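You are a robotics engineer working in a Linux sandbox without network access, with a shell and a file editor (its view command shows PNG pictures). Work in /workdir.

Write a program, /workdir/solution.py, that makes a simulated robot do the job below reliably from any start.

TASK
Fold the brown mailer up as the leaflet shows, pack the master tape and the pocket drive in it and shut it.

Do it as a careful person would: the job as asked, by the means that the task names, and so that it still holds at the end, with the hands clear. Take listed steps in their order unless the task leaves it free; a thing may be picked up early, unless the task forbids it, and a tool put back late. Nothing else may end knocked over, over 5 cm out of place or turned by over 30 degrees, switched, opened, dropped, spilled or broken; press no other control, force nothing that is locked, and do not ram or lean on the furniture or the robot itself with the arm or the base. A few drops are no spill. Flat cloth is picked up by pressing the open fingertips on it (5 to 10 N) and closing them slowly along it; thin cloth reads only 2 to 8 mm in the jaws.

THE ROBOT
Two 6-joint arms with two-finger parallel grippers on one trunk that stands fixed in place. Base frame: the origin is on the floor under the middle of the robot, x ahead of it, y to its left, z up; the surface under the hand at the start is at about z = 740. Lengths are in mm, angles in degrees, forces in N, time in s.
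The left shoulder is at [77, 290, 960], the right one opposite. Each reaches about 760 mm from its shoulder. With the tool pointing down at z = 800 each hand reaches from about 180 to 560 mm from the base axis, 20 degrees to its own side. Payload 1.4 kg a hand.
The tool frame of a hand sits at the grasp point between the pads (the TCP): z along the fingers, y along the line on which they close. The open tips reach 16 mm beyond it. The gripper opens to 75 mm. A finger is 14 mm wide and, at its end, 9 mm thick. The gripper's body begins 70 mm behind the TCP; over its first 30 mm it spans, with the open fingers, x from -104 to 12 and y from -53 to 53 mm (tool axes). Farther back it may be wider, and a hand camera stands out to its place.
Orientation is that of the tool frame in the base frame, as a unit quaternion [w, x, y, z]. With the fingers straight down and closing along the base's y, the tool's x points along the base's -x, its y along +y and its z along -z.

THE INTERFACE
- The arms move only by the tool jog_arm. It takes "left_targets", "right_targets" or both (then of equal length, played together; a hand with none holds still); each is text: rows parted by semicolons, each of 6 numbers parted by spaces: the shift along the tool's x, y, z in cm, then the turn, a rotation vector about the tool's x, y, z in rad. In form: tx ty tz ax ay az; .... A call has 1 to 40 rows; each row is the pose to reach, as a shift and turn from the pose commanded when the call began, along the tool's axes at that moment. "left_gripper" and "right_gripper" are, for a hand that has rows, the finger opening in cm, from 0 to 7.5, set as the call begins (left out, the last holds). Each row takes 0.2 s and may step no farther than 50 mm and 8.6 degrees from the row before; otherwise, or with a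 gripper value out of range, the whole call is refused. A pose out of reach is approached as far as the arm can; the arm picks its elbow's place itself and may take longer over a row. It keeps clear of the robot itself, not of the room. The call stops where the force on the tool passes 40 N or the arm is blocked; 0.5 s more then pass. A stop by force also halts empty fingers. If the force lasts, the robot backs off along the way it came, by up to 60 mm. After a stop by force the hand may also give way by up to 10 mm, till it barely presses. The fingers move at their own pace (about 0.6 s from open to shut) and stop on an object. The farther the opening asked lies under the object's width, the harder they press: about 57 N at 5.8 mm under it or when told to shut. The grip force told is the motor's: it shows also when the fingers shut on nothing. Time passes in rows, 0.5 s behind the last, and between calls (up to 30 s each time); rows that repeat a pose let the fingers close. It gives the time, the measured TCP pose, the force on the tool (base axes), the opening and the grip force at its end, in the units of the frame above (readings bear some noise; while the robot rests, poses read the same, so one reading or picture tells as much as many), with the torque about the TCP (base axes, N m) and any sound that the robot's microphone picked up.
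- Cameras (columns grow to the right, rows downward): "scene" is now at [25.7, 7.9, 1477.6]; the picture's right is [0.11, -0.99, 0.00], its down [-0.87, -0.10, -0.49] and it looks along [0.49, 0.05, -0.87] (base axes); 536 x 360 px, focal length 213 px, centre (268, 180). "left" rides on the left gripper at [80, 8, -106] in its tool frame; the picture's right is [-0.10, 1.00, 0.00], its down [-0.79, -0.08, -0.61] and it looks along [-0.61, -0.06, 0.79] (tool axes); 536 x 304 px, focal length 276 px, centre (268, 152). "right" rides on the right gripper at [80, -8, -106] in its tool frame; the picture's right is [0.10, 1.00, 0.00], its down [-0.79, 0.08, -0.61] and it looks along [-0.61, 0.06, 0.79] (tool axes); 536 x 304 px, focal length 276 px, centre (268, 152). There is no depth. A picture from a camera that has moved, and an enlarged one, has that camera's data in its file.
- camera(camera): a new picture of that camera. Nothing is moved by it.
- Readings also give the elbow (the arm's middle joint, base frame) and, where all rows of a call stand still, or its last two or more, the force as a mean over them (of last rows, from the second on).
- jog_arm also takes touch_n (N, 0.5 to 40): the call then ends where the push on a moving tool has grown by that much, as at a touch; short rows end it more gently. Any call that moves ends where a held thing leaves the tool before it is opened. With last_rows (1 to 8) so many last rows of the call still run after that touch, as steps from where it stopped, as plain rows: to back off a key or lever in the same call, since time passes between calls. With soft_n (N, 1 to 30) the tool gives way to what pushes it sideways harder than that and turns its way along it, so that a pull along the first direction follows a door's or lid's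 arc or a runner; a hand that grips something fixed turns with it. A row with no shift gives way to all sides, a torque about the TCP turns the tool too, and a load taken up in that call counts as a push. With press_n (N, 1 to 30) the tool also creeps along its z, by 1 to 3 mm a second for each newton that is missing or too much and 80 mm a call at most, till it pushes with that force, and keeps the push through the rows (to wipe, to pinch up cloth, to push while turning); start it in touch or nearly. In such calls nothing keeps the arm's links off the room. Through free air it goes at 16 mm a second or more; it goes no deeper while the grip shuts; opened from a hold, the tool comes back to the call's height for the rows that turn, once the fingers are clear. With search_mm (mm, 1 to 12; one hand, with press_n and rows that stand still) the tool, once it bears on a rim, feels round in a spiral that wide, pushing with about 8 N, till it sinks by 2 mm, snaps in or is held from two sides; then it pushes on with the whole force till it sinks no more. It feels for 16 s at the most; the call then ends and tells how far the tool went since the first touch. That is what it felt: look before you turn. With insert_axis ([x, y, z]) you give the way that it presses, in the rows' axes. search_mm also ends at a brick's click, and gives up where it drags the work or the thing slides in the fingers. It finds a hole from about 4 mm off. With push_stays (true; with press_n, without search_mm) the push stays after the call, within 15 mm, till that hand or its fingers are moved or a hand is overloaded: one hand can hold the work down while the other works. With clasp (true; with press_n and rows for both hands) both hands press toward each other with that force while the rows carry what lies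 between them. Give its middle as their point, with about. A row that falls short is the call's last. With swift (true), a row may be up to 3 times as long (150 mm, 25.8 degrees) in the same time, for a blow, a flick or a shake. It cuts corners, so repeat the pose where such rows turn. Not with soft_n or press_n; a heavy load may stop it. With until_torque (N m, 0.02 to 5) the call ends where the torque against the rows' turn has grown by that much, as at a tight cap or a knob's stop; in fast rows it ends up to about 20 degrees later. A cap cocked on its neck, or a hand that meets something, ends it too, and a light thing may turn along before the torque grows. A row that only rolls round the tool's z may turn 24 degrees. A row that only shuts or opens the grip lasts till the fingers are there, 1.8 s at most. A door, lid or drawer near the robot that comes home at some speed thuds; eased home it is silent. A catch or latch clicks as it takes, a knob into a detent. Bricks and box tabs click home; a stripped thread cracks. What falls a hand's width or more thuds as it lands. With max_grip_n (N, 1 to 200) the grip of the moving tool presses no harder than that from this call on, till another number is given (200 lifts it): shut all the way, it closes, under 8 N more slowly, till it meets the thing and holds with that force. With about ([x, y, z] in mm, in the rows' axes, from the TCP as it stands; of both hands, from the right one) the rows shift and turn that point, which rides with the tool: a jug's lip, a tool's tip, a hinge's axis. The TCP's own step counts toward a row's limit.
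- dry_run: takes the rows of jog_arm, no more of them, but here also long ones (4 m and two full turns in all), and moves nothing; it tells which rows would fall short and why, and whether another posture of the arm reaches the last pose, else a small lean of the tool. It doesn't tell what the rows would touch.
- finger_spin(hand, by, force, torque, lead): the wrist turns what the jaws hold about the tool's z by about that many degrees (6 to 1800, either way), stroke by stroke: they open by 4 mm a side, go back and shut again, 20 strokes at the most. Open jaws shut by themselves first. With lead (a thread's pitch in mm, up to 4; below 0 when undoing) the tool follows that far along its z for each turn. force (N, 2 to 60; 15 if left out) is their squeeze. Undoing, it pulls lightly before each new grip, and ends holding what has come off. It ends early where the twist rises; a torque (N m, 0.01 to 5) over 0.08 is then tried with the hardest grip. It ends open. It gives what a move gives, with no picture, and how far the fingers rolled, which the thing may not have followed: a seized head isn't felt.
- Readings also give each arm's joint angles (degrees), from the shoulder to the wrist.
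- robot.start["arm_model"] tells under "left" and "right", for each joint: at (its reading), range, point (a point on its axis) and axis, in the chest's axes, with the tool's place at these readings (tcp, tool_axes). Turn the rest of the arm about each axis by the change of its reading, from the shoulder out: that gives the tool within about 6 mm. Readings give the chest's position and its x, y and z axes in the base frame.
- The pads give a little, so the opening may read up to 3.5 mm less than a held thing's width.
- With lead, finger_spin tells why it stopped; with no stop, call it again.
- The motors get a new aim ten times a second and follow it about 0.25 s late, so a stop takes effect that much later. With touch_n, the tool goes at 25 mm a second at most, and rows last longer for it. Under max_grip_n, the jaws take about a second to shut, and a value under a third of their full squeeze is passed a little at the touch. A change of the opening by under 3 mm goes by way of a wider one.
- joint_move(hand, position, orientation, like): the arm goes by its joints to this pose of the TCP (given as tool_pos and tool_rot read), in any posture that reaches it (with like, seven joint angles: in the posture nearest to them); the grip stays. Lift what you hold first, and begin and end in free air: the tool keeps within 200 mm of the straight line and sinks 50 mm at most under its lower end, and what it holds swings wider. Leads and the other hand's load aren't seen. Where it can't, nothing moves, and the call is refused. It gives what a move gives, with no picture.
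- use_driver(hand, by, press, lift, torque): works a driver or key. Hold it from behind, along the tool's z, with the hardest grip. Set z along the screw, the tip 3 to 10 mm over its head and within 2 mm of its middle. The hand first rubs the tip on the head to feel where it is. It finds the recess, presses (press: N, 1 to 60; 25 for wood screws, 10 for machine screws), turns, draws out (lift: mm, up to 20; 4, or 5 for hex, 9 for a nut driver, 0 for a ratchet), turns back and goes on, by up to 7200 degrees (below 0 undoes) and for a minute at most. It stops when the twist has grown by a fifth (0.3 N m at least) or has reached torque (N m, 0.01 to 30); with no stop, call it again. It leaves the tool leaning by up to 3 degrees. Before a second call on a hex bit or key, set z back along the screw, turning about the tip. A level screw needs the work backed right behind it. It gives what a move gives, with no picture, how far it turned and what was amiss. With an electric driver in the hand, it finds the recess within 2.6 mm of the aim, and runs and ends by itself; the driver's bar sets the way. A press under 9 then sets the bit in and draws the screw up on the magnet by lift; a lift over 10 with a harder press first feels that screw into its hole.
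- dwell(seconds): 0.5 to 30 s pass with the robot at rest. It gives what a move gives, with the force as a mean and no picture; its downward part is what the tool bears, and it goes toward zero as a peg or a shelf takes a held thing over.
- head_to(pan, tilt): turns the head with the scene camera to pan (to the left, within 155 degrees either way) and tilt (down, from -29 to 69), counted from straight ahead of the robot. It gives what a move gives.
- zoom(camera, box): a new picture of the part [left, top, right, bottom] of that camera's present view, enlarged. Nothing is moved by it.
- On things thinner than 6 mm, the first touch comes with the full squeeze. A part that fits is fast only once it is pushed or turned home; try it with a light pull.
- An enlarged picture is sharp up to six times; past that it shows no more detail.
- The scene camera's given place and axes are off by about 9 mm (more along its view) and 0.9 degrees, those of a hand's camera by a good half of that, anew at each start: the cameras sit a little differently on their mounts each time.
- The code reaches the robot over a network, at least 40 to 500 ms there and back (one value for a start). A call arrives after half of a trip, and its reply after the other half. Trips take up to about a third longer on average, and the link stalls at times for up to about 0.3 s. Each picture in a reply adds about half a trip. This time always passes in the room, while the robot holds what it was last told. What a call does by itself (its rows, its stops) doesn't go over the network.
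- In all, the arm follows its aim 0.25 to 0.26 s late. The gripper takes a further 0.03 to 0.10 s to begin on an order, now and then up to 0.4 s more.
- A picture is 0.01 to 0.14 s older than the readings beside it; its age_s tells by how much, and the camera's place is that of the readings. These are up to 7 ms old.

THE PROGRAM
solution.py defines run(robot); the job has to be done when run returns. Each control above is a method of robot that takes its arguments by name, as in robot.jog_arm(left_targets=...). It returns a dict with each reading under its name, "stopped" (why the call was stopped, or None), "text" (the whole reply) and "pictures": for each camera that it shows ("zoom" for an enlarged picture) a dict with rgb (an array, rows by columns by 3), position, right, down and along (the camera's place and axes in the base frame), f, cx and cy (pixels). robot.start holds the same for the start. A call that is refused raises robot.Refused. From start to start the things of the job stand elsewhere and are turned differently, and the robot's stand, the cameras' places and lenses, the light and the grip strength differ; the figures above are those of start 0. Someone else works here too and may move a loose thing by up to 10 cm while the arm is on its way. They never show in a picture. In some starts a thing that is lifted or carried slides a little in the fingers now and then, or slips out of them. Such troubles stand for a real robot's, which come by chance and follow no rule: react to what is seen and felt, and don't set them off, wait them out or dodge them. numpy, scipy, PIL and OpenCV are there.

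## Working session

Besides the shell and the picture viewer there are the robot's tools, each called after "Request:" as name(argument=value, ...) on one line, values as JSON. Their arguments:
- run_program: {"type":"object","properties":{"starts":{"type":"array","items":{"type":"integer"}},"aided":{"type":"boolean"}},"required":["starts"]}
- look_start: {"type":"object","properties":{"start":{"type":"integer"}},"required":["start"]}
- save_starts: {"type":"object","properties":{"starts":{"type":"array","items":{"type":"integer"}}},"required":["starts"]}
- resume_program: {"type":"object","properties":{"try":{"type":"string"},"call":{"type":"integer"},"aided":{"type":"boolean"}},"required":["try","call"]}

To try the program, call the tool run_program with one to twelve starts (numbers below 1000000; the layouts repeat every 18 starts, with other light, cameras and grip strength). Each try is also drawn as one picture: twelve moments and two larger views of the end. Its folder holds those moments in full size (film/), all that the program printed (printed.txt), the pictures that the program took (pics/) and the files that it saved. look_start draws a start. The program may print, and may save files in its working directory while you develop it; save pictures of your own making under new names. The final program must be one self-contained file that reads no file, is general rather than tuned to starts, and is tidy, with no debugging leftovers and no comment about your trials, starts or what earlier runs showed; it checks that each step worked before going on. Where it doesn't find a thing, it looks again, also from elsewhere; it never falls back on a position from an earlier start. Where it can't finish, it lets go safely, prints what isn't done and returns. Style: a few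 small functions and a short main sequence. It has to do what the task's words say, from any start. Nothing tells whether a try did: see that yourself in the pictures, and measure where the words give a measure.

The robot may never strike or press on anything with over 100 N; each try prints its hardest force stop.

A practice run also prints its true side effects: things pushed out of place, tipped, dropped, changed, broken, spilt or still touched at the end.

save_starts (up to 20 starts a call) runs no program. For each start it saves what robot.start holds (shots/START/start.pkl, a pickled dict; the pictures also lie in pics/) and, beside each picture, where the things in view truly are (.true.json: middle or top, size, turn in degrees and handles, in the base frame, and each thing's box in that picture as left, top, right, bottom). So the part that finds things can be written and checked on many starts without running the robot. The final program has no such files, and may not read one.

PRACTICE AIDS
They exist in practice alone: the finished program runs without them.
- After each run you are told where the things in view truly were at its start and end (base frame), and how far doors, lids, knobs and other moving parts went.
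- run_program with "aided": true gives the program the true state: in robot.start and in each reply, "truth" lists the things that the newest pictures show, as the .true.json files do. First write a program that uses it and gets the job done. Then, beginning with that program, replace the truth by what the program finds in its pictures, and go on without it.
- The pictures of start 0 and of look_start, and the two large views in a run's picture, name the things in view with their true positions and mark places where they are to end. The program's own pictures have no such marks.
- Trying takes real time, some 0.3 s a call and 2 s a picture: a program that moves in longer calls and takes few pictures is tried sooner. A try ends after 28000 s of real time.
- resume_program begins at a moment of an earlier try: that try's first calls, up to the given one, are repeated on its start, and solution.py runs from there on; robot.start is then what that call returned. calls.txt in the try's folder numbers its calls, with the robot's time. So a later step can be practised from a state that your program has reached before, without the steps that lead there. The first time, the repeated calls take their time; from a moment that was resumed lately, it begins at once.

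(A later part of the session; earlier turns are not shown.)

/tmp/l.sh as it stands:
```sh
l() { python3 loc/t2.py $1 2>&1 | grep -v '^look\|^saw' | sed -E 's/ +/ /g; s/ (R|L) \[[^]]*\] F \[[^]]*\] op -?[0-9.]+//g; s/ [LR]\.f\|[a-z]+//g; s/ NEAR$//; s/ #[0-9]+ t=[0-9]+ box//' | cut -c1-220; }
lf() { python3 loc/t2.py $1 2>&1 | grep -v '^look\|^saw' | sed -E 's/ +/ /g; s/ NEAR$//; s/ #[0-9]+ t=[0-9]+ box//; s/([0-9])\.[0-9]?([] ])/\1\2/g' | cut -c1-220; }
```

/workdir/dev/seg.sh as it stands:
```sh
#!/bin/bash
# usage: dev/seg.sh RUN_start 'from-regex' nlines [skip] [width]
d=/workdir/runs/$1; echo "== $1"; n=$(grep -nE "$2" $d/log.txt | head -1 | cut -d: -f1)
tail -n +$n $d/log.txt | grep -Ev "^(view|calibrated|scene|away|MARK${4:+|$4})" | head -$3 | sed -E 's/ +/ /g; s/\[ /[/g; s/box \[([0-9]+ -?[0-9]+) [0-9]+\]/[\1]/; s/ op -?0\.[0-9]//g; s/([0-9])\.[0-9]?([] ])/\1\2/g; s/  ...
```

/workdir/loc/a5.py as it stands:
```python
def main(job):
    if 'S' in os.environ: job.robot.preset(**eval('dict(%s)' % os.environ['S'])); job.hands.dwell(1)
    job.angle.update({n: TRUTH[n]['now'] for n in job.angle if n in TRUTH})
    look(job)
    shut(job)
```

```bash
cd /workdir; cat src/x_dev.py; cat dev/mk.sh; cat loc/t2.py; for s in 120 26 18 24; do echo == $s; dev/seg.sh 053_start$s '^MARK wings' 30 '^(look|saw)' 170; done
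```

```text
# ---- development helpers (truth based)
import pickle
np.set_printoptions(precision=1, suppress=True, linewidth=200)
TRUTH, MARGIN, MARKS, CALLS = {}, {}, {}, [0]
def SIM(r): return type(r).__name__ == 'Sim'
import builtins
def print(*a): builtins.print(*a, file=LOG or None, flush=True)
LOG = None
VAR = 0
def say(*a): print(*a)
def ini(n): return ''.join(w[0] for w in n.split())
_note = Hands.note
def _dev_note(self, reply):
    CALLS[0] += 1
    for t in TRUTH.values(): t['old'] = 1
    for t in reply.get('truth') or []:
        TRUTH[t['name'].replace('brown mailer ', '')] = dict(t)
    self.last = reply if 'time_s' in reply else getattr(self, 'last', {})
    if reply.get('stopped'): print('STOPPED', reply['stopped'])
    if LOG and not reply.get('pictures'): open('replies.txt', 'a').write('#%d sent %s\n%s\n' % (CALLS[0], [a.sent(-TIP * Z).round() for a in self.arm.values()], reply['text']))
    for line in reply['text'].split('\n'):
        if not line.startswith(('time_s', 'left_', 'right_', 'chest', 'head pan', 'stops so', 'stopped', 'picture', 'left joints allow', 'right joints allow')) and line.strip() and not reply.get('pictures'): print('  TEXT#%d' % CALLS[0], line[:330])
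    return _note(self, reply)
Hands.note = _dev_note
def _dev_check(self, arm, q, miss):
    m = np.degrees(np.minimum(q - arm.limits[0], arm.limits[1] - q))
    if miss > 1 and miss >= MARGIN.get(arm.name, (0,))[0]: MARGIN[arm.name] = (round(miss), np.degrees(q).round().astype(int).tolist())
    if miss > 25: raise Failed('a pose is out of reach of the %s hand' % arm.name)
Hands.check = _dev_check
_loaded = Arm.loaded
def _dev_loaded(self, pose, push, q):
    out = _loaded(self, pose, push, q); t = np.degrees(self.forward(out[1])[1][:3].T @ push / 1000 / STIFFNESS)
    if np.abs(t).max() > 13.5: MARGIN['trail ' + self.name] = max(MARGIN.get('trail ' + self.name, 0), round(float(np.abs(t).max()), 1))
    return out
Arm.loaded = _dev_loaded
def tru(k):
    for n, t in TRUTH.items():
        if ini(n) == k and 'now' in t: return ('%.1f%s' if k.endswith('wt') else '%.0f%s') % (t['now'], '?' if 'old' in t else '')
    return '-'
def report(job, tag, names='', *sides):
    m = TRUTH.get('brown mailer'); r = job.robot
    s = '%-9s #%d t=%.0f ' % (tag, CALLS[0], job.hands.last.get('time_s', 0))
    if m: s += 'box %s %.0f/%s%s ' % (np.round(m['centre']).astype(int), m['yaw'], m['tilt'], '?' if 'old' in m else '')
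    s += ' '.join('%s=%s' % (k, tru(k)) for k in names.split())
    for side in sides:
        a = job.hands.arm[side]; s += ' %s %s F %s op %.1f' % (a.name[0].upper(), job.now(side).p, job.box.R.T @ a.force(), a.opening)
        if tag.startswith(('rock', 'stroke')): s += ' g %s lean %.1f' % (job.hands.last.get(a.name + '_grasp_force'), np.degrees(np.arcsin(job.now(side).R[2, 1])))
    if MARGIN: s += ' LIMIT %s' % MARGIN; MARGIN.clear()
    if SIM(r):
        if getattr(r, 'guard', (99,))[0] < 25: s += ' GUARD %.0f %s' % r.guard
        r.guard = (99, '')
        if r.hits: s += ' HITS ' + ', '.join('%s|%s %.0f' % (*k, v) for k, v in r.hits.items()); r.hits = {}
        if getattr(r, 'near', 0): s += ' NEAR ' + ' '.join('%s|%s' % k + ('' if k[0][2:] == 'f' else ':%.0f' % v) for k, v in sorted(r.near.items())); r.near = {}
        if getattr(r, 'showc', 0): s += ' C ' + ', '.join('%s|%s %.1f' % (*k, v) for k, v in r.contacts().items())
        if getattr(r, 'auto', 0): r.snap(tag)
    if not (SIM(r) and getattr(r, 'quiet', 0)): print(s)
def looked(job, picture=None):
    m = TRUTH.get('brown mailer')
    s = 'look      #%d fit %.2f box %s %.1f' % (CALLS[0], job.fit, job.box.p, job.box.yaw)
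    if m and 'old' not in m: job.off = vec(*(job.box.p[:2] - m['centre'][:2]), job.box.p[2] - 740)
    if m: s += ' err %s %.1f tilt %s' % (job.box.p[:2] - m['centre'][:2], wrap(job.box.yaw - m['yaw']), m['tilt'])
    if not (SIM(job.robot) and getattr(job.robot, 'quiet', 0)): print(s, ' '.join('%s=%.0f(%s)' % (ini(n), a, tru(ini(n))) for n, a in job.angle.items() if abs(a) > 4))
    if picture is not None:
        frames = picture.seen(job.panels()); im = np.uint8(picture.rgb[..., ::-1] * (.8 + .2 * picture.free[..., None]))
        for u, v in Edges(picture, frames).pixels(frames): im[int(round(v)) % 360, int(round(u)) % 536] = (0, 255, 0)
        cv2.imwrite('look%03d.png' % CALLS[0], im)
        pickle.dump((picture.rgb.astype(np.uint8), picture.free.astype(np.uint8), picture.camera.p, picture.camera.R, picture.f, picture.centre, job.box.p, job.box.R, job.angle, {k: dict(v) for k, v in TRUTH.items()}), open('look%03d.pkl' % CALLS[0], 'wb'))
_hinit = Hands.__init__
def _dev_init(self, robot):
    robot.start.setdefault('arm_model', MODEL)
    robot.start.setdefault('chest position', [0, 0, 960]); robot.start.setdefault('chest axes', np.eye(3))
    global LOG
    if not SIM(robot): LOG = open('log.txt', 'w')
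    _hinit(self, robot); self.last = robot.start
Hands.__init__ = _dev_init
def shot(job, point=(0, 0, 30), rad=150):
    if not SIM(job.robot): job.scene_picture(job.box(vec(*point) + CUBE * (rad, rad, 0)))
def hshot(job, side):
    if not SIM(job.robot): keep(job, job.hand_picture(side), 'hand')
def _pack(v): return ('F', v.p.tolist(), v.R.tolist()) if isinstance(v, Frame) else ('A', v.tolist()) if isinstance(v, np.ndarray) else ('D', {k: _pack(x) for k, x in v.items()}) if isinstance(v, dict) else ('V', float(v) if isinstance(v, np.floating) else v)
def _unpack(v): return Frame(*v[1:]) if v[0] == 'F' else np.array(v[1]) if v[0] == 'A' else {k: _unpack(x) for k, x in v[1].items()} if v[0] == 'D' else v[1]
def state(job):
    return _pack(dict(calls=CALLS[0], job={k: v for k, v in vars(job).items() if k not in ('robot', 'hands', 'scene', 'views', 'gripping', 'table')},
                      scene=job.scene and dict(camera=job.scene.camera, f=job.scene.f, centre=job.scene.centre),
                      arms={s: {k: getattr(a, k) for k in ('sent', 'aim', 'push', 'offset', 'shift', 'mount')} for s, a in job.hands.arm.items()}))
def mark(job, name):
    if SIM(job.robot): pickle.dump((job.robot.save(), state(job)), open(f'/workdir/loc/{name}.pkl', 'wb')); return
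    MARKS[name] = state(job); pickle.dump(MARKS, open('marks.pkl', 'wb')); print('MARK', name, CALLS[0])
def resumed(robot, st):
    job = Job(robot); st = _unpack(st); vars(job).update(st['job']); CALLS[0] = st['calls']
    for s, d in st['arms'].items(): vars(job.hands.arm[s]).update(d)
    if st['scene']: job.scene = Picture.__new__(Picture); vars(job.scene).update(st['scene'])
    return job
def saw(job, picture, name, score, item):
    t = TRUTH.get(name); s = 'saw       #%d %s %.2f %s %.0f' % (CALLS[0], name, score, item.p, item.yaw)
    if t: s += ' err %s %.0f tilt %s%s' % (item.p[:2] - t['centre'][:2], wrap(2 * (item.yaw - t['yaw'])) / 2, t['tilt'], '?' if 'old' in t else '')
    print(s); keep(job, picture, 'item')
def keep(job, picture, tag):
    if not SIM(job.robot): pickle.dump((picture.rgb.astype(np.uint8), picture.free.astype(np.uint8), picture.camera.p, picture.camera.R, picture.f, picture.centre, job.box.p, job.box.R, job.angle, {k: dict(v) for k, v in TRUTH.items()}), open('%s%03d.pkl' % (tag, CALLS[0]), 'wb'))
def start_up(robot):
    if STATE: return resumed(robot, STATE)
    if SIM(robot): return resume(robot, os.environ['M']) if 'M' in os.environ else fresh(robot)
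    job = Job(robot)
    survey(job)
    look(job); keep(job, job.scene, 'scene')
    pickle.dump(vars(job.table), open('table.pkl', 'wb'))
    return job
def run(robot):
    job = None
    try: job = start_up(robot); main(job); print('DONE')
    except (Failed, robot.Refused) as e:
        print('GAVE UP', type(e).__name__, e)
        if job: withdraw(job)
#!/bin/bash
# usage: dev/mk.sh main.py [RUN MARK]  (development build with truth helpers; STATE = the mark of that run)
cd /workdir; (cat src/a_core.py src/b_model.py src/c_see.py src/d_table.py dev/model.py src/m_job.py src/x_dev.py src/n_step.py src/o_*.py src/p_*.py
if [ -n "$2" ]; then python3 -c "
import pickle,glob,sys
f=sorted(glob.glob('runs/$2*/marks.pkl'))[-1]; s=pickle.load(open(f,'rb'))['$3']; print('STATE =',repr(s)); print('resume',f,s[1]['calls'][1],file=sys.stderr)"; else echo "STATE = None"; fi
cat "$1") > solution.py
python3 dev/names.py
exec(open('/workdir/loc/h.py').read())
import os
s=Sim(box=eval(os.environ.get("B","(365,12,-48)")),items=((430,-350,0),(540,-350,0)),mu_t=.42); s.auto=1; s.views=eval(os.environ.get("V","[(70,25,(0,30,80),520)]"))
exec(open(sys.argv[1]).read())
try: run(s)
finally: s.sheet()
== 120
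== 053_start120
push 72 #348 [383 20] -90/0 bw=84 l=8 tf=77 R [21 76 161] F [-0 -0 -3] op 54.2
push 108 #349 [383 20] -90/0 bw=89 l=11 tf=66 R [16 66 147] F [-0 0 -5] op 54.2
straddle #350 [383 20] -90/0 bw=89 l=8 tf=66 R [14 63 152] F [-0 0 -6] op 36.5
free #351 [383 20] -90/0 bw=89 l=8 tf=66 llw=98 rlw=97 R [15 62 151] F [-0 0 -7] op 36.6
lid 24 #352 [388 15] -88/0 fw=86 bw=91 l=49 tf=65 llw=98 rlw=97 R [22 6 124] F [0 1 -3] op 36.7
lid 48 #353 [388 15] -88/0 fw=86 bw=91 l=67 tf=64 llw=98 rlw=97 R [20 -14 110] F [0 -0 -0] op 36.3
lid 58 #354 [388 15] -88/0 fw=86 bw=91 l=76 tf=64 llw=98 rlw=97 R [21 -21 101] F [-0 0 -1] op 36.3
lid 70 #355 [390 18] -88/0 fw=86 bw=91 l=83 tf=52 llw=98 rlw=97 R [18 -26 93] F [-1 1 -3] op 35.8
firm #356 [390 18] -88/0 fw=86 bw=91 l=84 tf=48 llw=98 rlw=97 R [19 -26 91] F [0 -0 -3] op 36.1
open #357 [395 15] -86/0 fw=87 bw=91 l=83 tf=55 llw=98 rlw=97 R [29 -52 69] F [0 -0 -0] op 47.9
let go #358 [395 15] -86/0 fw=87 bw=91? l=83 tf=55 llw=98 rlw=97 R [27 -58 75] F [0 -0 -1 ] op 47.8
home #359 [395 15] -86/0 fw=89 bw=91? l=86 tf=39 llw=98 rlw=97 R [23 -54 76 ] F [-0 -1 -8] op 47.8
upright #362 [401 12] -90/0 fw=91 bw=91? l=86 tf=54 llw=98 rlw=97 R [23 -50 75] F [-0 -1 -8 ] op 47 L [-48 -53 51] F [2 3 -2]
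shut #364 [400 13] -90/0 fw=91 bw=91? l=53 tf=52 llw=98 rlw=97 R [15 -52 157] F [0 0 0] op 48.0
push 93 #369 [414 13] -86/0 bw=91 l=66 tf=63 R [19 -15 116] F [-0 1 -1] op 54.0
push 108 #370 [433 14] -80/0 bw=91 l=66 tf=63 R [23 6 113] F [-0 0 -1 ] op 54.0
straddle #371 [433 14] -80/0 bw=91 l=67 tf=63 R [22 6 114] F [-0 0 -0] op 35.9
free #372 [433 14] -80/0 bw=91 l=71 tf=63 llw=98 rlw=97 R [29 -4 95] F [-0 0 -1] op 35.9
lid 24 #372 [433 14] -80/0 fw=91 bw=91 l=71 tf=63 llw=98 rlw=97 R [29 -4 95] F [-0 0 -1] op 35.9
lid 48 #372 [433 14] -80/0 fw=91 bw=91 l=71 tf=63 llw=98 rlw=97 R [29 -4 95] F [-0 0 -1] op 35.9
lid 58 #373 [433 14] -80/0 fw=91 bw=91 l=74 tf=63 llw=98 rlw=97 R [29 -7 91] F [0 0 -0] op 35.9
lid 70 #374 [433 14] -80/0 fw=91 bw=91 l=79 tf=63 llw=98 rlw=97 R [30 -14 80] F [0 -0 -0] op 35.9
firm #375 [430 11] -81/0 fw=91 bw=91 l=85 tf=61 llw=98 rlw=97 R [36 -25 62] F [-0 0 -2] op 36.2
open #376 [430 10] -81/0 fw=91 bw=91? l=81 tf=59 llw=98 rlw=97 R [39 -41 70] F [1 -1 1] op 48.2
let go #377 [431 11] -81/0 fw=91 bw=91? l=78 tf=59 llw=98 rlw=97 R [38 -42 81] F [-0 -0 -0] op 48.2
home #378 [427 8] -81/0 fw=91 bw=91? l=86 tf=54 llw=98 rlw=97 R [40 -46 76] F [-0 -1 -5 ] op 48.3
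upright #381 [429 7] -82/0 fw=91 bw=91? l=86 tf=52 llw=98 rlw=97 R [40 -45 76 ] F [0 -1 -4] op 48 L [-44 -45 61 ] F [4 4 -4]
shut #383 [429 8] -83/0 fw=91 bw=91? l=53 tf=52 llw=98 rlw=97 R [24 -35 169] F [0 0 0] op 48.3
push 93 #388 [443 9] -79/0 bw=91 l=64 tf=63 R [20 -14 117] F [0 0 -0] op 54.1
push 108 #389 [453 12] -75/0 bw=91 l=70 tf=63 R [23 7 116] F [-0 0 -0] op 54.1
== 26
== 053_start26
carried #448 [380 29] -90/1 L [-25 -51 39] F [-0 -0 0] op 2.3
push 77 #456 [380 29] -90/0 bw=84 l=24 tf=63 R [22 59 153] F [-0 0 -3] op 53.9
push 108 #457 [380 29] -90/0 bw=85 l=29 tf=62 R [21 48 141] F [-1 1 -5] op 54.0
straddle #458 [380 29] -90/0 bw=84 l=27 tf=62 R [20 44 145 ] F [-2 2 -6] op 36.4
free #459 [380 29] -90/0 bw=85 l=30 tf=62 llw=98 rlw=100 R [22 39 141] F [-0 0 -6] op 36.3
lid 24 #460 [379 28] -90/0 fw=89 bw=91 l=44 tf=62 llw=98 rlw=99 R [31 16 117] F [0 -0 -2] op 35.8
lid 48 #461 [373 27] -92/0 fw=89 bw=91 l=64 tf=62 llw=98 rlw=99 R [29 -8 106 ] F [-0 -0 -1] op 36.0
lid 58 #462 [371 27] -93/0 fw=89 bw=91 l=76 tf=62 llw=98 rlw=99 R [28 -18 93] F [0 -0 -0] op 36.0
lid 70 #463 [372 30] -93/0 fw=89 bw=91 l=85 tf=52 llw=98 rlw=99 R [25 -23 86] F [-2 0 -3] op 36.0
firm #464 [372 30] -93/0 fw=89 bw=91 l=85 tf=51 llw=98 rlw=99 R [25 -23 86] F [0 -0 -4] op 35.7
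open #465 [368 30] -94/0 fw=90 bw=91 l=85 tf=47 llw=98 rlw=99 R [23 -22 86] F [0 -2 -3] op 47.3
let go #466 [346 25] -97/0 fw=90 bw=91 l=85 tf=48 llw=98 rlw=99 R [27 -41 77] F [-0 -0 -2] op 47.5
home #467 [345 24] -97/0 fw=90 bw=91 l=85 tf=48 llw=98 rlw=99 R [29 -42 72] F [-1 -1 -9] op 47.2
upright #470 [373 8] -104/0 fw=91 bw=91? l=86 tf=46 llw=98 rlw=99 R [36 -23 71] F [-3 -3 -9] op 47 L [-46 -48 62 ] F [7 8 -11]
shut #472 [370 10] -103/0 fw=91 bw=91? l=53 tf=51 llw=98 rlw=99 R [21 -43 149] F [1 -0 1] op 47.8
push 96 #477 [371 10] -103/0 bw=91 l=71 tf=58 R [17 -18 113] F [-1 1 -2] op 53.3
push 108 #478 [388 8] -98/0 bw=91 l=73 tf=58 R [21 1 109] F [-1 1 -1] op 53.3
straddle #479 [394 7] -96/0 bw=91 l=70 tf=58 R [20 1 109] F [-1 1 -1] op 36.0
free #480 [394 6] -96/0 bw=91 l=78 tf=58 llw=98 rlw=99 R [31 -7 93] F [-1 1 -2] op 35.7
lid 24 #480 [394 6] -96/0 fw=91 bw=91 l=78 tf=58 llw=98 rlw=99 R [31 -7 93] F [-1 1 -2] op 35.7
lid 48 #480 [394 6] -96/0 fw=91 bw=91 l=78 tf=58 llw=98 rlw=99 R [31 -7 93] F [-1 1 -2] op 35.7
lid 58 #481 [400 6] -94/0 fw=91 bw=91 l=78 tf=59 llw=98 rlw=99 R [33 -13 82] F [-1 1 -1] op 35.7
lid 70 #482 [400 6] -94/0 fw=91 bw=91 l=84 tf=62 llw=98 rlw=99 R [32 -18 70] F [0 0 -0] op 35.7
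firm #483 [400 6] -94/0 fw=91 bw=91 l=85 tf=58 llw=98 rlw=99 R [36 -23 61] F [0 -0 -3] op 35.8
open #484 [400 5] -94/0 fw=91 bw=91 l=86 tf=56 llw=98 rlw=99 R [41 -38 63] F [1 -1 1 ] op 47.9
let go #485 [401 5] -93/0 fw=91 bw=91 l=84 tf=56 llw=98 rlw=99 R [40 -42 70] F [0 -0 -0 ] op 47.7
home #486 [400 5] -94/0 fw=91 bw=91 l=86 tf=48 llw=98 rlw=99 R [39 -43 75] F [-2 -1 -9] op 47.7
upright #489 [400 5] -94/0 fw=91 bw=91? l=86 tf=45 llw=98 rlw=99 R [39 -44 74] F [-2 -1 -9 ] op 47 L [-46 -36 64] F [0 1 -1]
shut #491 [403 15] -96/0 fw=91 bw=91? l=53 tf=50 llw=98 rlw=99 R [23 -40 158] F [1 0 1] op 47.8
push 93 #496 [406 15] -95/0 bw=91 l=70 tf=60 R [19 -15 117] F [-1 1 -2 ] op 53.7
== 18
== 053_start18
push 81 #355 [402 17] -91/0 bw=84 l=5 tf=98 R [21 67 153] F [-0 0 -3] op 54.4
push 108 #356 [402 17] -91/0 bw=84 l=4 tf=116 R [21 60 137] F [-1 0 -3] op 54.4
straddle #357 [407 18] -89/0 bw=83 l=5 tf=116 R [19 57 141] F [-0 1 -4] op 36.5
free #358 [407 18] -89/0 bw=83 l=9 tf=116 llw=99 rlw=100 R [20 52 138] F [0 0 -6] op 35.8
lid 24 #359 [407 18] -89/0 fw=87 bw=91 l=24 tf=116 llw=99 rlw=100 R [20 12 127] F [0 1 -5] op 36.2
STOPPED stopped in row 6 (right hand): the held thing left the tool; the commanded pose is now the measured one
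lid 48 #361 [407 20] -90/0 fw=87 bw=91 l=44 tf=113 llw=99 rlw=100 R [17 -11 110 ] F [0 1 -2] op 36.0
lid 58 #362 [408 18] -90/0 fw=87 bw=91 l=56 tf=111 llw=99 rlw=100 R [20 -20 96] F [-1 2 -3] op 36.0
lid 70 #363 [408 17] -90/0 fw=87 bw=91 l=68 tf=109 llw=99 rlw=100 R [21 -27 78] F [-1 1 -2] op 36.0
firm #364 [408 17] -90/0 fw=87 bw=91 l=69 tf=109 llw=99 rlw=100 R [21 -28 78] F [-0 -0 -4] op 35.8
open #365 [401 12] -90/0 fw=82 bw=91 l=71 tf=98 llw=99 rlw=100 R [25 -35 75] F [0 -0 -2] op 48.0
let go #366 [401 12] -90/0 fw=82 bw=91 l=85 tf=92 llw=99 rlw=100 R [34 -51 67] F [-0 -0 -1] op 47.8
home #367 [401 12] -90/0 fw=82 bw=91 l=91 tf=88 llw=99 rlw=100 R [36 -51 66 ] F [-1 -0 -8] op 47.4
upright #370 [407 11] -94/0 fw=89 bw=91? l=92 tf=88 llw=99 rlw=100 R [35 -49 65] F [-1 -0 -8] op 47 L [-46 -53 52] F [1 2 -0]
shut #372 [407 11] -94/0 fw=89 bw=91? l=92 tf=88 llw=99 rlw=100 R [24 -44 145 ] F [0 0 2] op 47.6
end #379 [407 11] -94/0 fw=89? bw=91? l=92? tf=88? llw=99 rlw=100
DONE
== 24
== 053_start24
push 84 #352 [387 25] -88/0 bw=83 l=7 tf=90 R [20 73 157 ] F [-0 -0 -4 ] op 54.0
push 108 #353 [387 25] -88/0 bw=83 l=8 tf=116 R [19 67 143] F [-0 0 -4] op 54.2
straddle #354 [387 25] -88/0 bw=82 l=5 tf=116 R [18 63 147] F [-0 -0 -5] op 36.4
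free #355 [387 25] -88/0 bw=82 l=7 tf=116 llw=99 rlw=99 R [18 59 146] F [0 0 -6] op 36.4
lid 24 #356 [387 25] -88/0 fw=85 bw=89 l=28 tf=116 llw=99 rlw=99 R [21 6 125] F [1 1 -3] op 36.3
lid 48 #357 [387 25] -88/0 fw=85 bw=91 l=42 tf=116 llw=99 rlw=99 R [20 -14 111] F [0 0 -2] op 36.2
lid 58 #358 [387 25] -88/0 fw=85 bw=91 l=51 tf=115 llw=99 rlw=99 R [21 -22 99] F [-0 1 -2] op 36.2
lid 70 #359 [387 25] -88/0 fw=85 bw=91 l=62 tf=114 llw=99 rlw=99 R [20 -30 84] F [-1 1 -3 ] op 36.3
firm #360 [385 22] -88/0 fw=84 bw=91 l=72 tf=105 llw=99 rlw=99 R [24 -37 75] F [-0 0 -3] op 36.2
open #361 [377 17] -89/0 fw=82 bw=91 l=69 tf=98 llw=99 rlw=99 R [27 -43 76] F [0 -1 -2 ] op 48.1
let go #362 [377 17] -89/0 fw=82 bw=91 l=69 tf=98 llw=99 rlw=99 R [27 -44 81] F [0 -1 -1] op 48.1
home #363 [376 16] -90/0 fw=82 bw=91 l=91 tf=88 llw=99 rlw=99 R [34 -54 66] F [-0 -1 -6 ] op 47.7
upright #366 [385 14] -97/0 fw=89 bw=91? l=92 tf=88 llw=99 rlw=99 R [34 -50 66] F [-0 -1 -5] op 47 L [-50 -54 51] F [3 4 -4]
shut #368 [385 14] -97/0 fw=89 bw=91? l=92 tf=88 llw=99 rlw=99 R [19 -46 155] F [1 -0 1] op 47.8
end #373 [385 14] -97/0 fw=89? bw=91? l=92? tf=88? llw=99 rlw=99
DONE
```

```bash
cd /workdir; . /tmp/l.sh; time M=wings lf loc/a5.py; for s in 19 21 22 28 32 35 120 26; do echo == $s; dev/seg.sh 053_start$s '^MARK wings' 4 '^(saw)' 200 | grep -v '^=='; done; cat dev/seg.sh
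```

```text
push 78 [383 21 742] -88/0 bw=85 l=3 tf=82 R [ 18 67 166] F [-0 -0 -2] op 54 NEAR R.f|tf
push 108 [383 22 742] -88/0 bw=86 l=5 tf=109 R [ 18 58 148] F [-1 0 -5] op 54 NEAR R.f|tf
straddle [383 22 742] -88/0 bw=85 l=4 tf=115 R [ 18 55 150] F [-1 1 -6] op 36 NEAR R.f|tf
free [383 22 742] -88/0 bw=85 l=4 tf=115 llw=96 rlw=90 R [ 18 55 150 ] F [ 0 0 -7] op 36 NEAR R.f|tf
lid 24 [384 20 742] -88/0 fw=86 bw=91 l=27 tf=107 llw=96 rlw=90 R [ 20 4 134] F [ 0 2 -5] op 36 NEAR R.f|l R.f|tf
lid 48 [384 20 742] -88/0 fw=86 bw=91 l=50 tf=99 llw=96 rlw=90 R [ 21 -23 112] F [-0 2 -3] op 36 NEAR R.f|l R.f|tf
lid 58 [386 20 742] -88/0 fw=85 bw=91 l=59 tf=97 llw=96 rlw=90 R [ 21 -29 100] F [-1 2 -3] op 36 NEAR R.f|l R.f|tf
lid 70 [389 20 742] -87/0 fw=90 bw=91 l=69 tf=91 llw=96 rlw=90 R [ 21 -35 85] F [-1 2 -3] op 36 NEAR R.f|l R.f|tf
firm [387 18 742] -86/0 fw=90 bw=91 l=76 tf=80 llw=96 rlw=90 R [ 24 -40 77] F [ 0 -0 -3] op 36 NEAR R.f|l R.f|tf
open [387 16 742] -86/0 fw=89 bw=91 l=77 tf=72 llw=96 rlw=90 R [ 26 -46 75] F [ 2 -1 -0] op 48 NEAR R.f|l
home [387 16 742] -86/0 fw=91 bw=91 l=85 tf=60 llw=96 rlw=90 R [ 25 -46 77] F [-0 -1 -8] op 47 NEAR R.f|l
tucked [383 17 742] -87/0 fw=90 bw=90 l=47 tf=60 llw=96 rlw=90 R [ 26 -47 143 ] F [ 1 -0 1] op 48 NEAR R.f|l R.f|tf
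push 78 [384 17 742] -87/0 bw=85 l=50 tf=75 R [ 16 -17 140] F [-0 1 -2] op 54 NEAR R.f|l R.f|tf
push 108 [411 19 742] -82/0 bw=84 l=58 tf=79 R [ 20 9 122] F [-0 1 -1] op 54 NEAR R.f|tf
straddle [417 20 742] -81/0 bw=84 l=56 tf=78 R [ 20 8 121] F [-0 1 -1] op 36 NEAR R.f|l R.f|tf
FAILED the tuck flap slipped from the fingers [417 20 742] -81/0 R [ 18 -28 121] F [-0 1 -1] op 36 L [-264 -66 187] F [-0 0 1] op 52.0
push 78 [420 21 742] -81/0 bw=84 l=48 tf=76 R [ 16 -9 145] F [-0 0 -1] op 54 NEAR R.f|l R.f|tf
push 108 [448 26 742] -76/0 bw=84 l=56 tf=77 R [ 20 15 126] F [ 0 0 -1] op 54 NEAR R.f|tf
straddle [454 27 742] -74/0 bw=84 l=55 tf=77 R [ 21 13 124] F [ 0 1 -1] op 36 NEAR R.f|tf
FAILED the tuck flap slipped from the fingers [454 27 742] -74/0 R [ 19 -25 124] F [ 0 1 -1] op 36 L [-273 -72 188 ] F [-0 0 1] op 52.0
push 78 [456 29 742] -74/0 bw=84 l=49 tf=76 R [ 16 -9 146 ] F [ 0 0 -1] op 54 NEAR R.f|tf
push 108 [482 37 742] -69/0 bw=84 l=57 tf=78 R [ 20 14 126] F [ 0 0 -1] op 54 NEAR R.f|tf
straddle [488 39 742] -68/0 bw=84 l=56 tf=77 R [ 20 13 124] F [ 0 1 -1 ] op 36 NEAR R.f|tf
FAILED the tuck flap slipped from the fingers [488 39 742] -68/0 R [ 19 -25 124] F [ 0 1 -1 ] op 36 L [-281 -78 188] F [-0 0 1] op 52.0
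push 78 [491 41 742] -68/0 bw=84 l=49 tf=75 R [ 20 -7 146] F [-0 1 -1] op 54 NEAR R.f|tf
push 108 [515 53 742] -63/0 bw=84 l=58 tf=78 R [ 21 14 124] F [ 0 0 -1] op 54 NEAR R.f|tf
straddle [520 55 742] -62/0 bw=84 l=57 tf=77 R [ 21 12 122] F [ 0 1 -1] op 36 NEAR R.f|tf
FAILED the tuck flap slipped from the fingers [520 55 742] -62/0 R [ 22 -25 122] F [ 0 1 -1] op 36 L [-289 -82 188] F [-0 0 1 ] op 52.0
GAVE UP Failed could not tuck the lid in
== 19
push 84 #372 [391 30] -93/0 bw=82 l=2 tf=112 R [23 65 146] F [-0 0 -2] op 54.1
push 108 #373 [391 30] -93/0 bw=82 l=4 tf=116 R [22 60 139] F [-1 1 -4] op 54.5
STOPPED stopped in row 1 (right hand): the held thing left the tool; the commanded pose is now the measured one
straddle #375 [390 31] -93/3 bw=82 l=5 tf=116 R [20 60 143] F [-1 1 -5] op 36.7
== 21
carried #512 [389 21] -92/0 L [-24 -49 36] F [-0 -0 0] op 2.4
look #518 fit 0.84 box [387 20 741] -90 err [-1 -0] 1 tilt 0 fw=88(90?) bw=83(84?) tf=73(58) rlw=95(97) llw=100(101) 
push 87 #520 [389 21] -92/0 bw=85 l=5 tf=91 R [19 71 155] F [-0 -0 -3] op 53.8
push 108 #521 [389 21] -92/0 bw=85 l=6 tf=116 R [18 64 141] F [0 -0 -4] op 53.9
== 22
push 82 #338 [384 28] -88/0 bw=83 l=6 tf=86 R [23 71 156] F [-1 0 -4 ] op 53.8
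push 108 #339 [384 28] -88/0 bw=83 l=7 tf=110 R [20 65 144] F [-1 0 -5] op 54.3
straddle #340 [384 28] -88/0 bw=83 l=4 tf=116 R [18 62 145] F [-1 1 -5] op 36.5
free #341 [384 28] -88/0 bw=83 l=5 tf=116 llw=99 rlw=99 R [20 61 145] F [-0 0 -7] op 36.5
== 28
push 83 #345 [404 14] -88/0 bw=83 l=4 tf=108 R [21 67 150] F [-0 0 -3 ] op 53.4
push 108 #346 [404 14] -88/0 bw=83 l=6 tf=116 R [20 63 141] F [-1 0 -4] op 53.5
straddle #347 [404 15] -88/0 bw=83 l=5 tf=116 R [19 59 145] F [-1 1 -5] op 36.0
free #348 [404 15] -88/0 bw=83 l=8 tf=116 llw=99 rlw=99 R [21 54 143] F [0 0 -6] op 36.0
== 32
push 84 #373 [381 25] -91/0 bw=83 l=5 tf=97 R [21 70 154] F [-0 0 -3] op 53.8
push 108 #374 [381 25] -91/0 bw=83 l=5 tf=116 R [19 61 139] F [-0 0 -3] op 53.9
straddle #375 [381 25] -91/1 bw=83 l=4 tf=116 R [19 59 144] F [-1 1 -5 ] op 36.1
free #376 [381 25] -91/0 bw=83 l=6 tf=116 llw=99 rlw=99 R [21 54 141] F [-0 1 -6] op 36.1
== 35
push 83 #342 [392 22] -89/0 bw=84 l=3 tf=102 R [22 67 154] F [-1 0 -3] op 53.7
push 108 #343 [392 22] -89/0 bw=84 l=6 tf=116 R [21 60 141] F [-1 0 -4] op 53.9
straddle #344 [396 23] -88/0 bw=84 l=5 tf=116 R [19 58 145] F [-1 1 -5] op 36.4
free #345 [396 23] -88/0 bw=84 l=10 tf=116 llw=101 rlw=99 R [21 52 142] F [-0 1 -6] op 36.5
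== 120
push 72 #348 [383 20] -90/0 bw=84 l=8 tf=77 R [21 76 161] F [-0 -0 -3] op 54.2
push 108 #349 [383 20] -90/0 bw=89 l=11 tf=66 R [16 66 147] F [-0 0 -5] op 54.2
straddle #350 [383 20] -90/0 bw=89 l=8 tf=66 R [14 63 152] F [-0 0 -6] op 36.5
free #351 [383 20] -90/0 bw=89 l=8 tf=66 llw=98 rlw=97 R [15 62 151] F [-0 0 -7] op 36.6
== 26
carried #448 [380 29] -90/1 L [-25 -51 39] F [-0 -0 0] op 2.3
look #454 fit 0.88 box [387 21 740] -90 err [7 -7] -0 tilt 0 fw=87(89?) bw=84(82?) l=9(10?) tf=57(50) rlw=99(100) llw=98(98) 
push 77 #456 [380 29] -90/0 bw=84 l=24 tf=63 R [22 59 153] F [-0 0 -3] op 53.9
push 108 #457 [380 29] -90/0 bw=85 l=29 tf=62 R [21 48 141] F [-1 1 -5] op 54.0
#!/bin/bash
# usage: dev/seg.sh RUN_start 'from-regex' nlines [skip] [width]
d=/workdir/runs/$1; echo "== $1"; n=$(grep -nE "$2" $d/log.txt | head -1 | cut -d: -f1)
tail -n +$n $d/log.txt | grep -Ev "^(view|calibrated|scene|away|MARK${4:+|$4})" | head -$3 | sed -E 's/ +/ /g; s/\[ /[/g; s/box \[([0-9]+ -?[0-9]+) [0-9]+\]/[\1]/; s/ op -?0\.[0-9]//g; s/([0-9])\.[0-9]?([] ])/\1\2/g; s/ t=[0-9]+//; s/(rfe|rbe|lfe|lbe|row|low|riw|liw|rwt|lwt)=[0-9]+\([0-9.?-]+\) ?//g' | cut -c1-${5:-170}
real	0m48.218s
user	0m48.163s
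sys	0m0.224s
```

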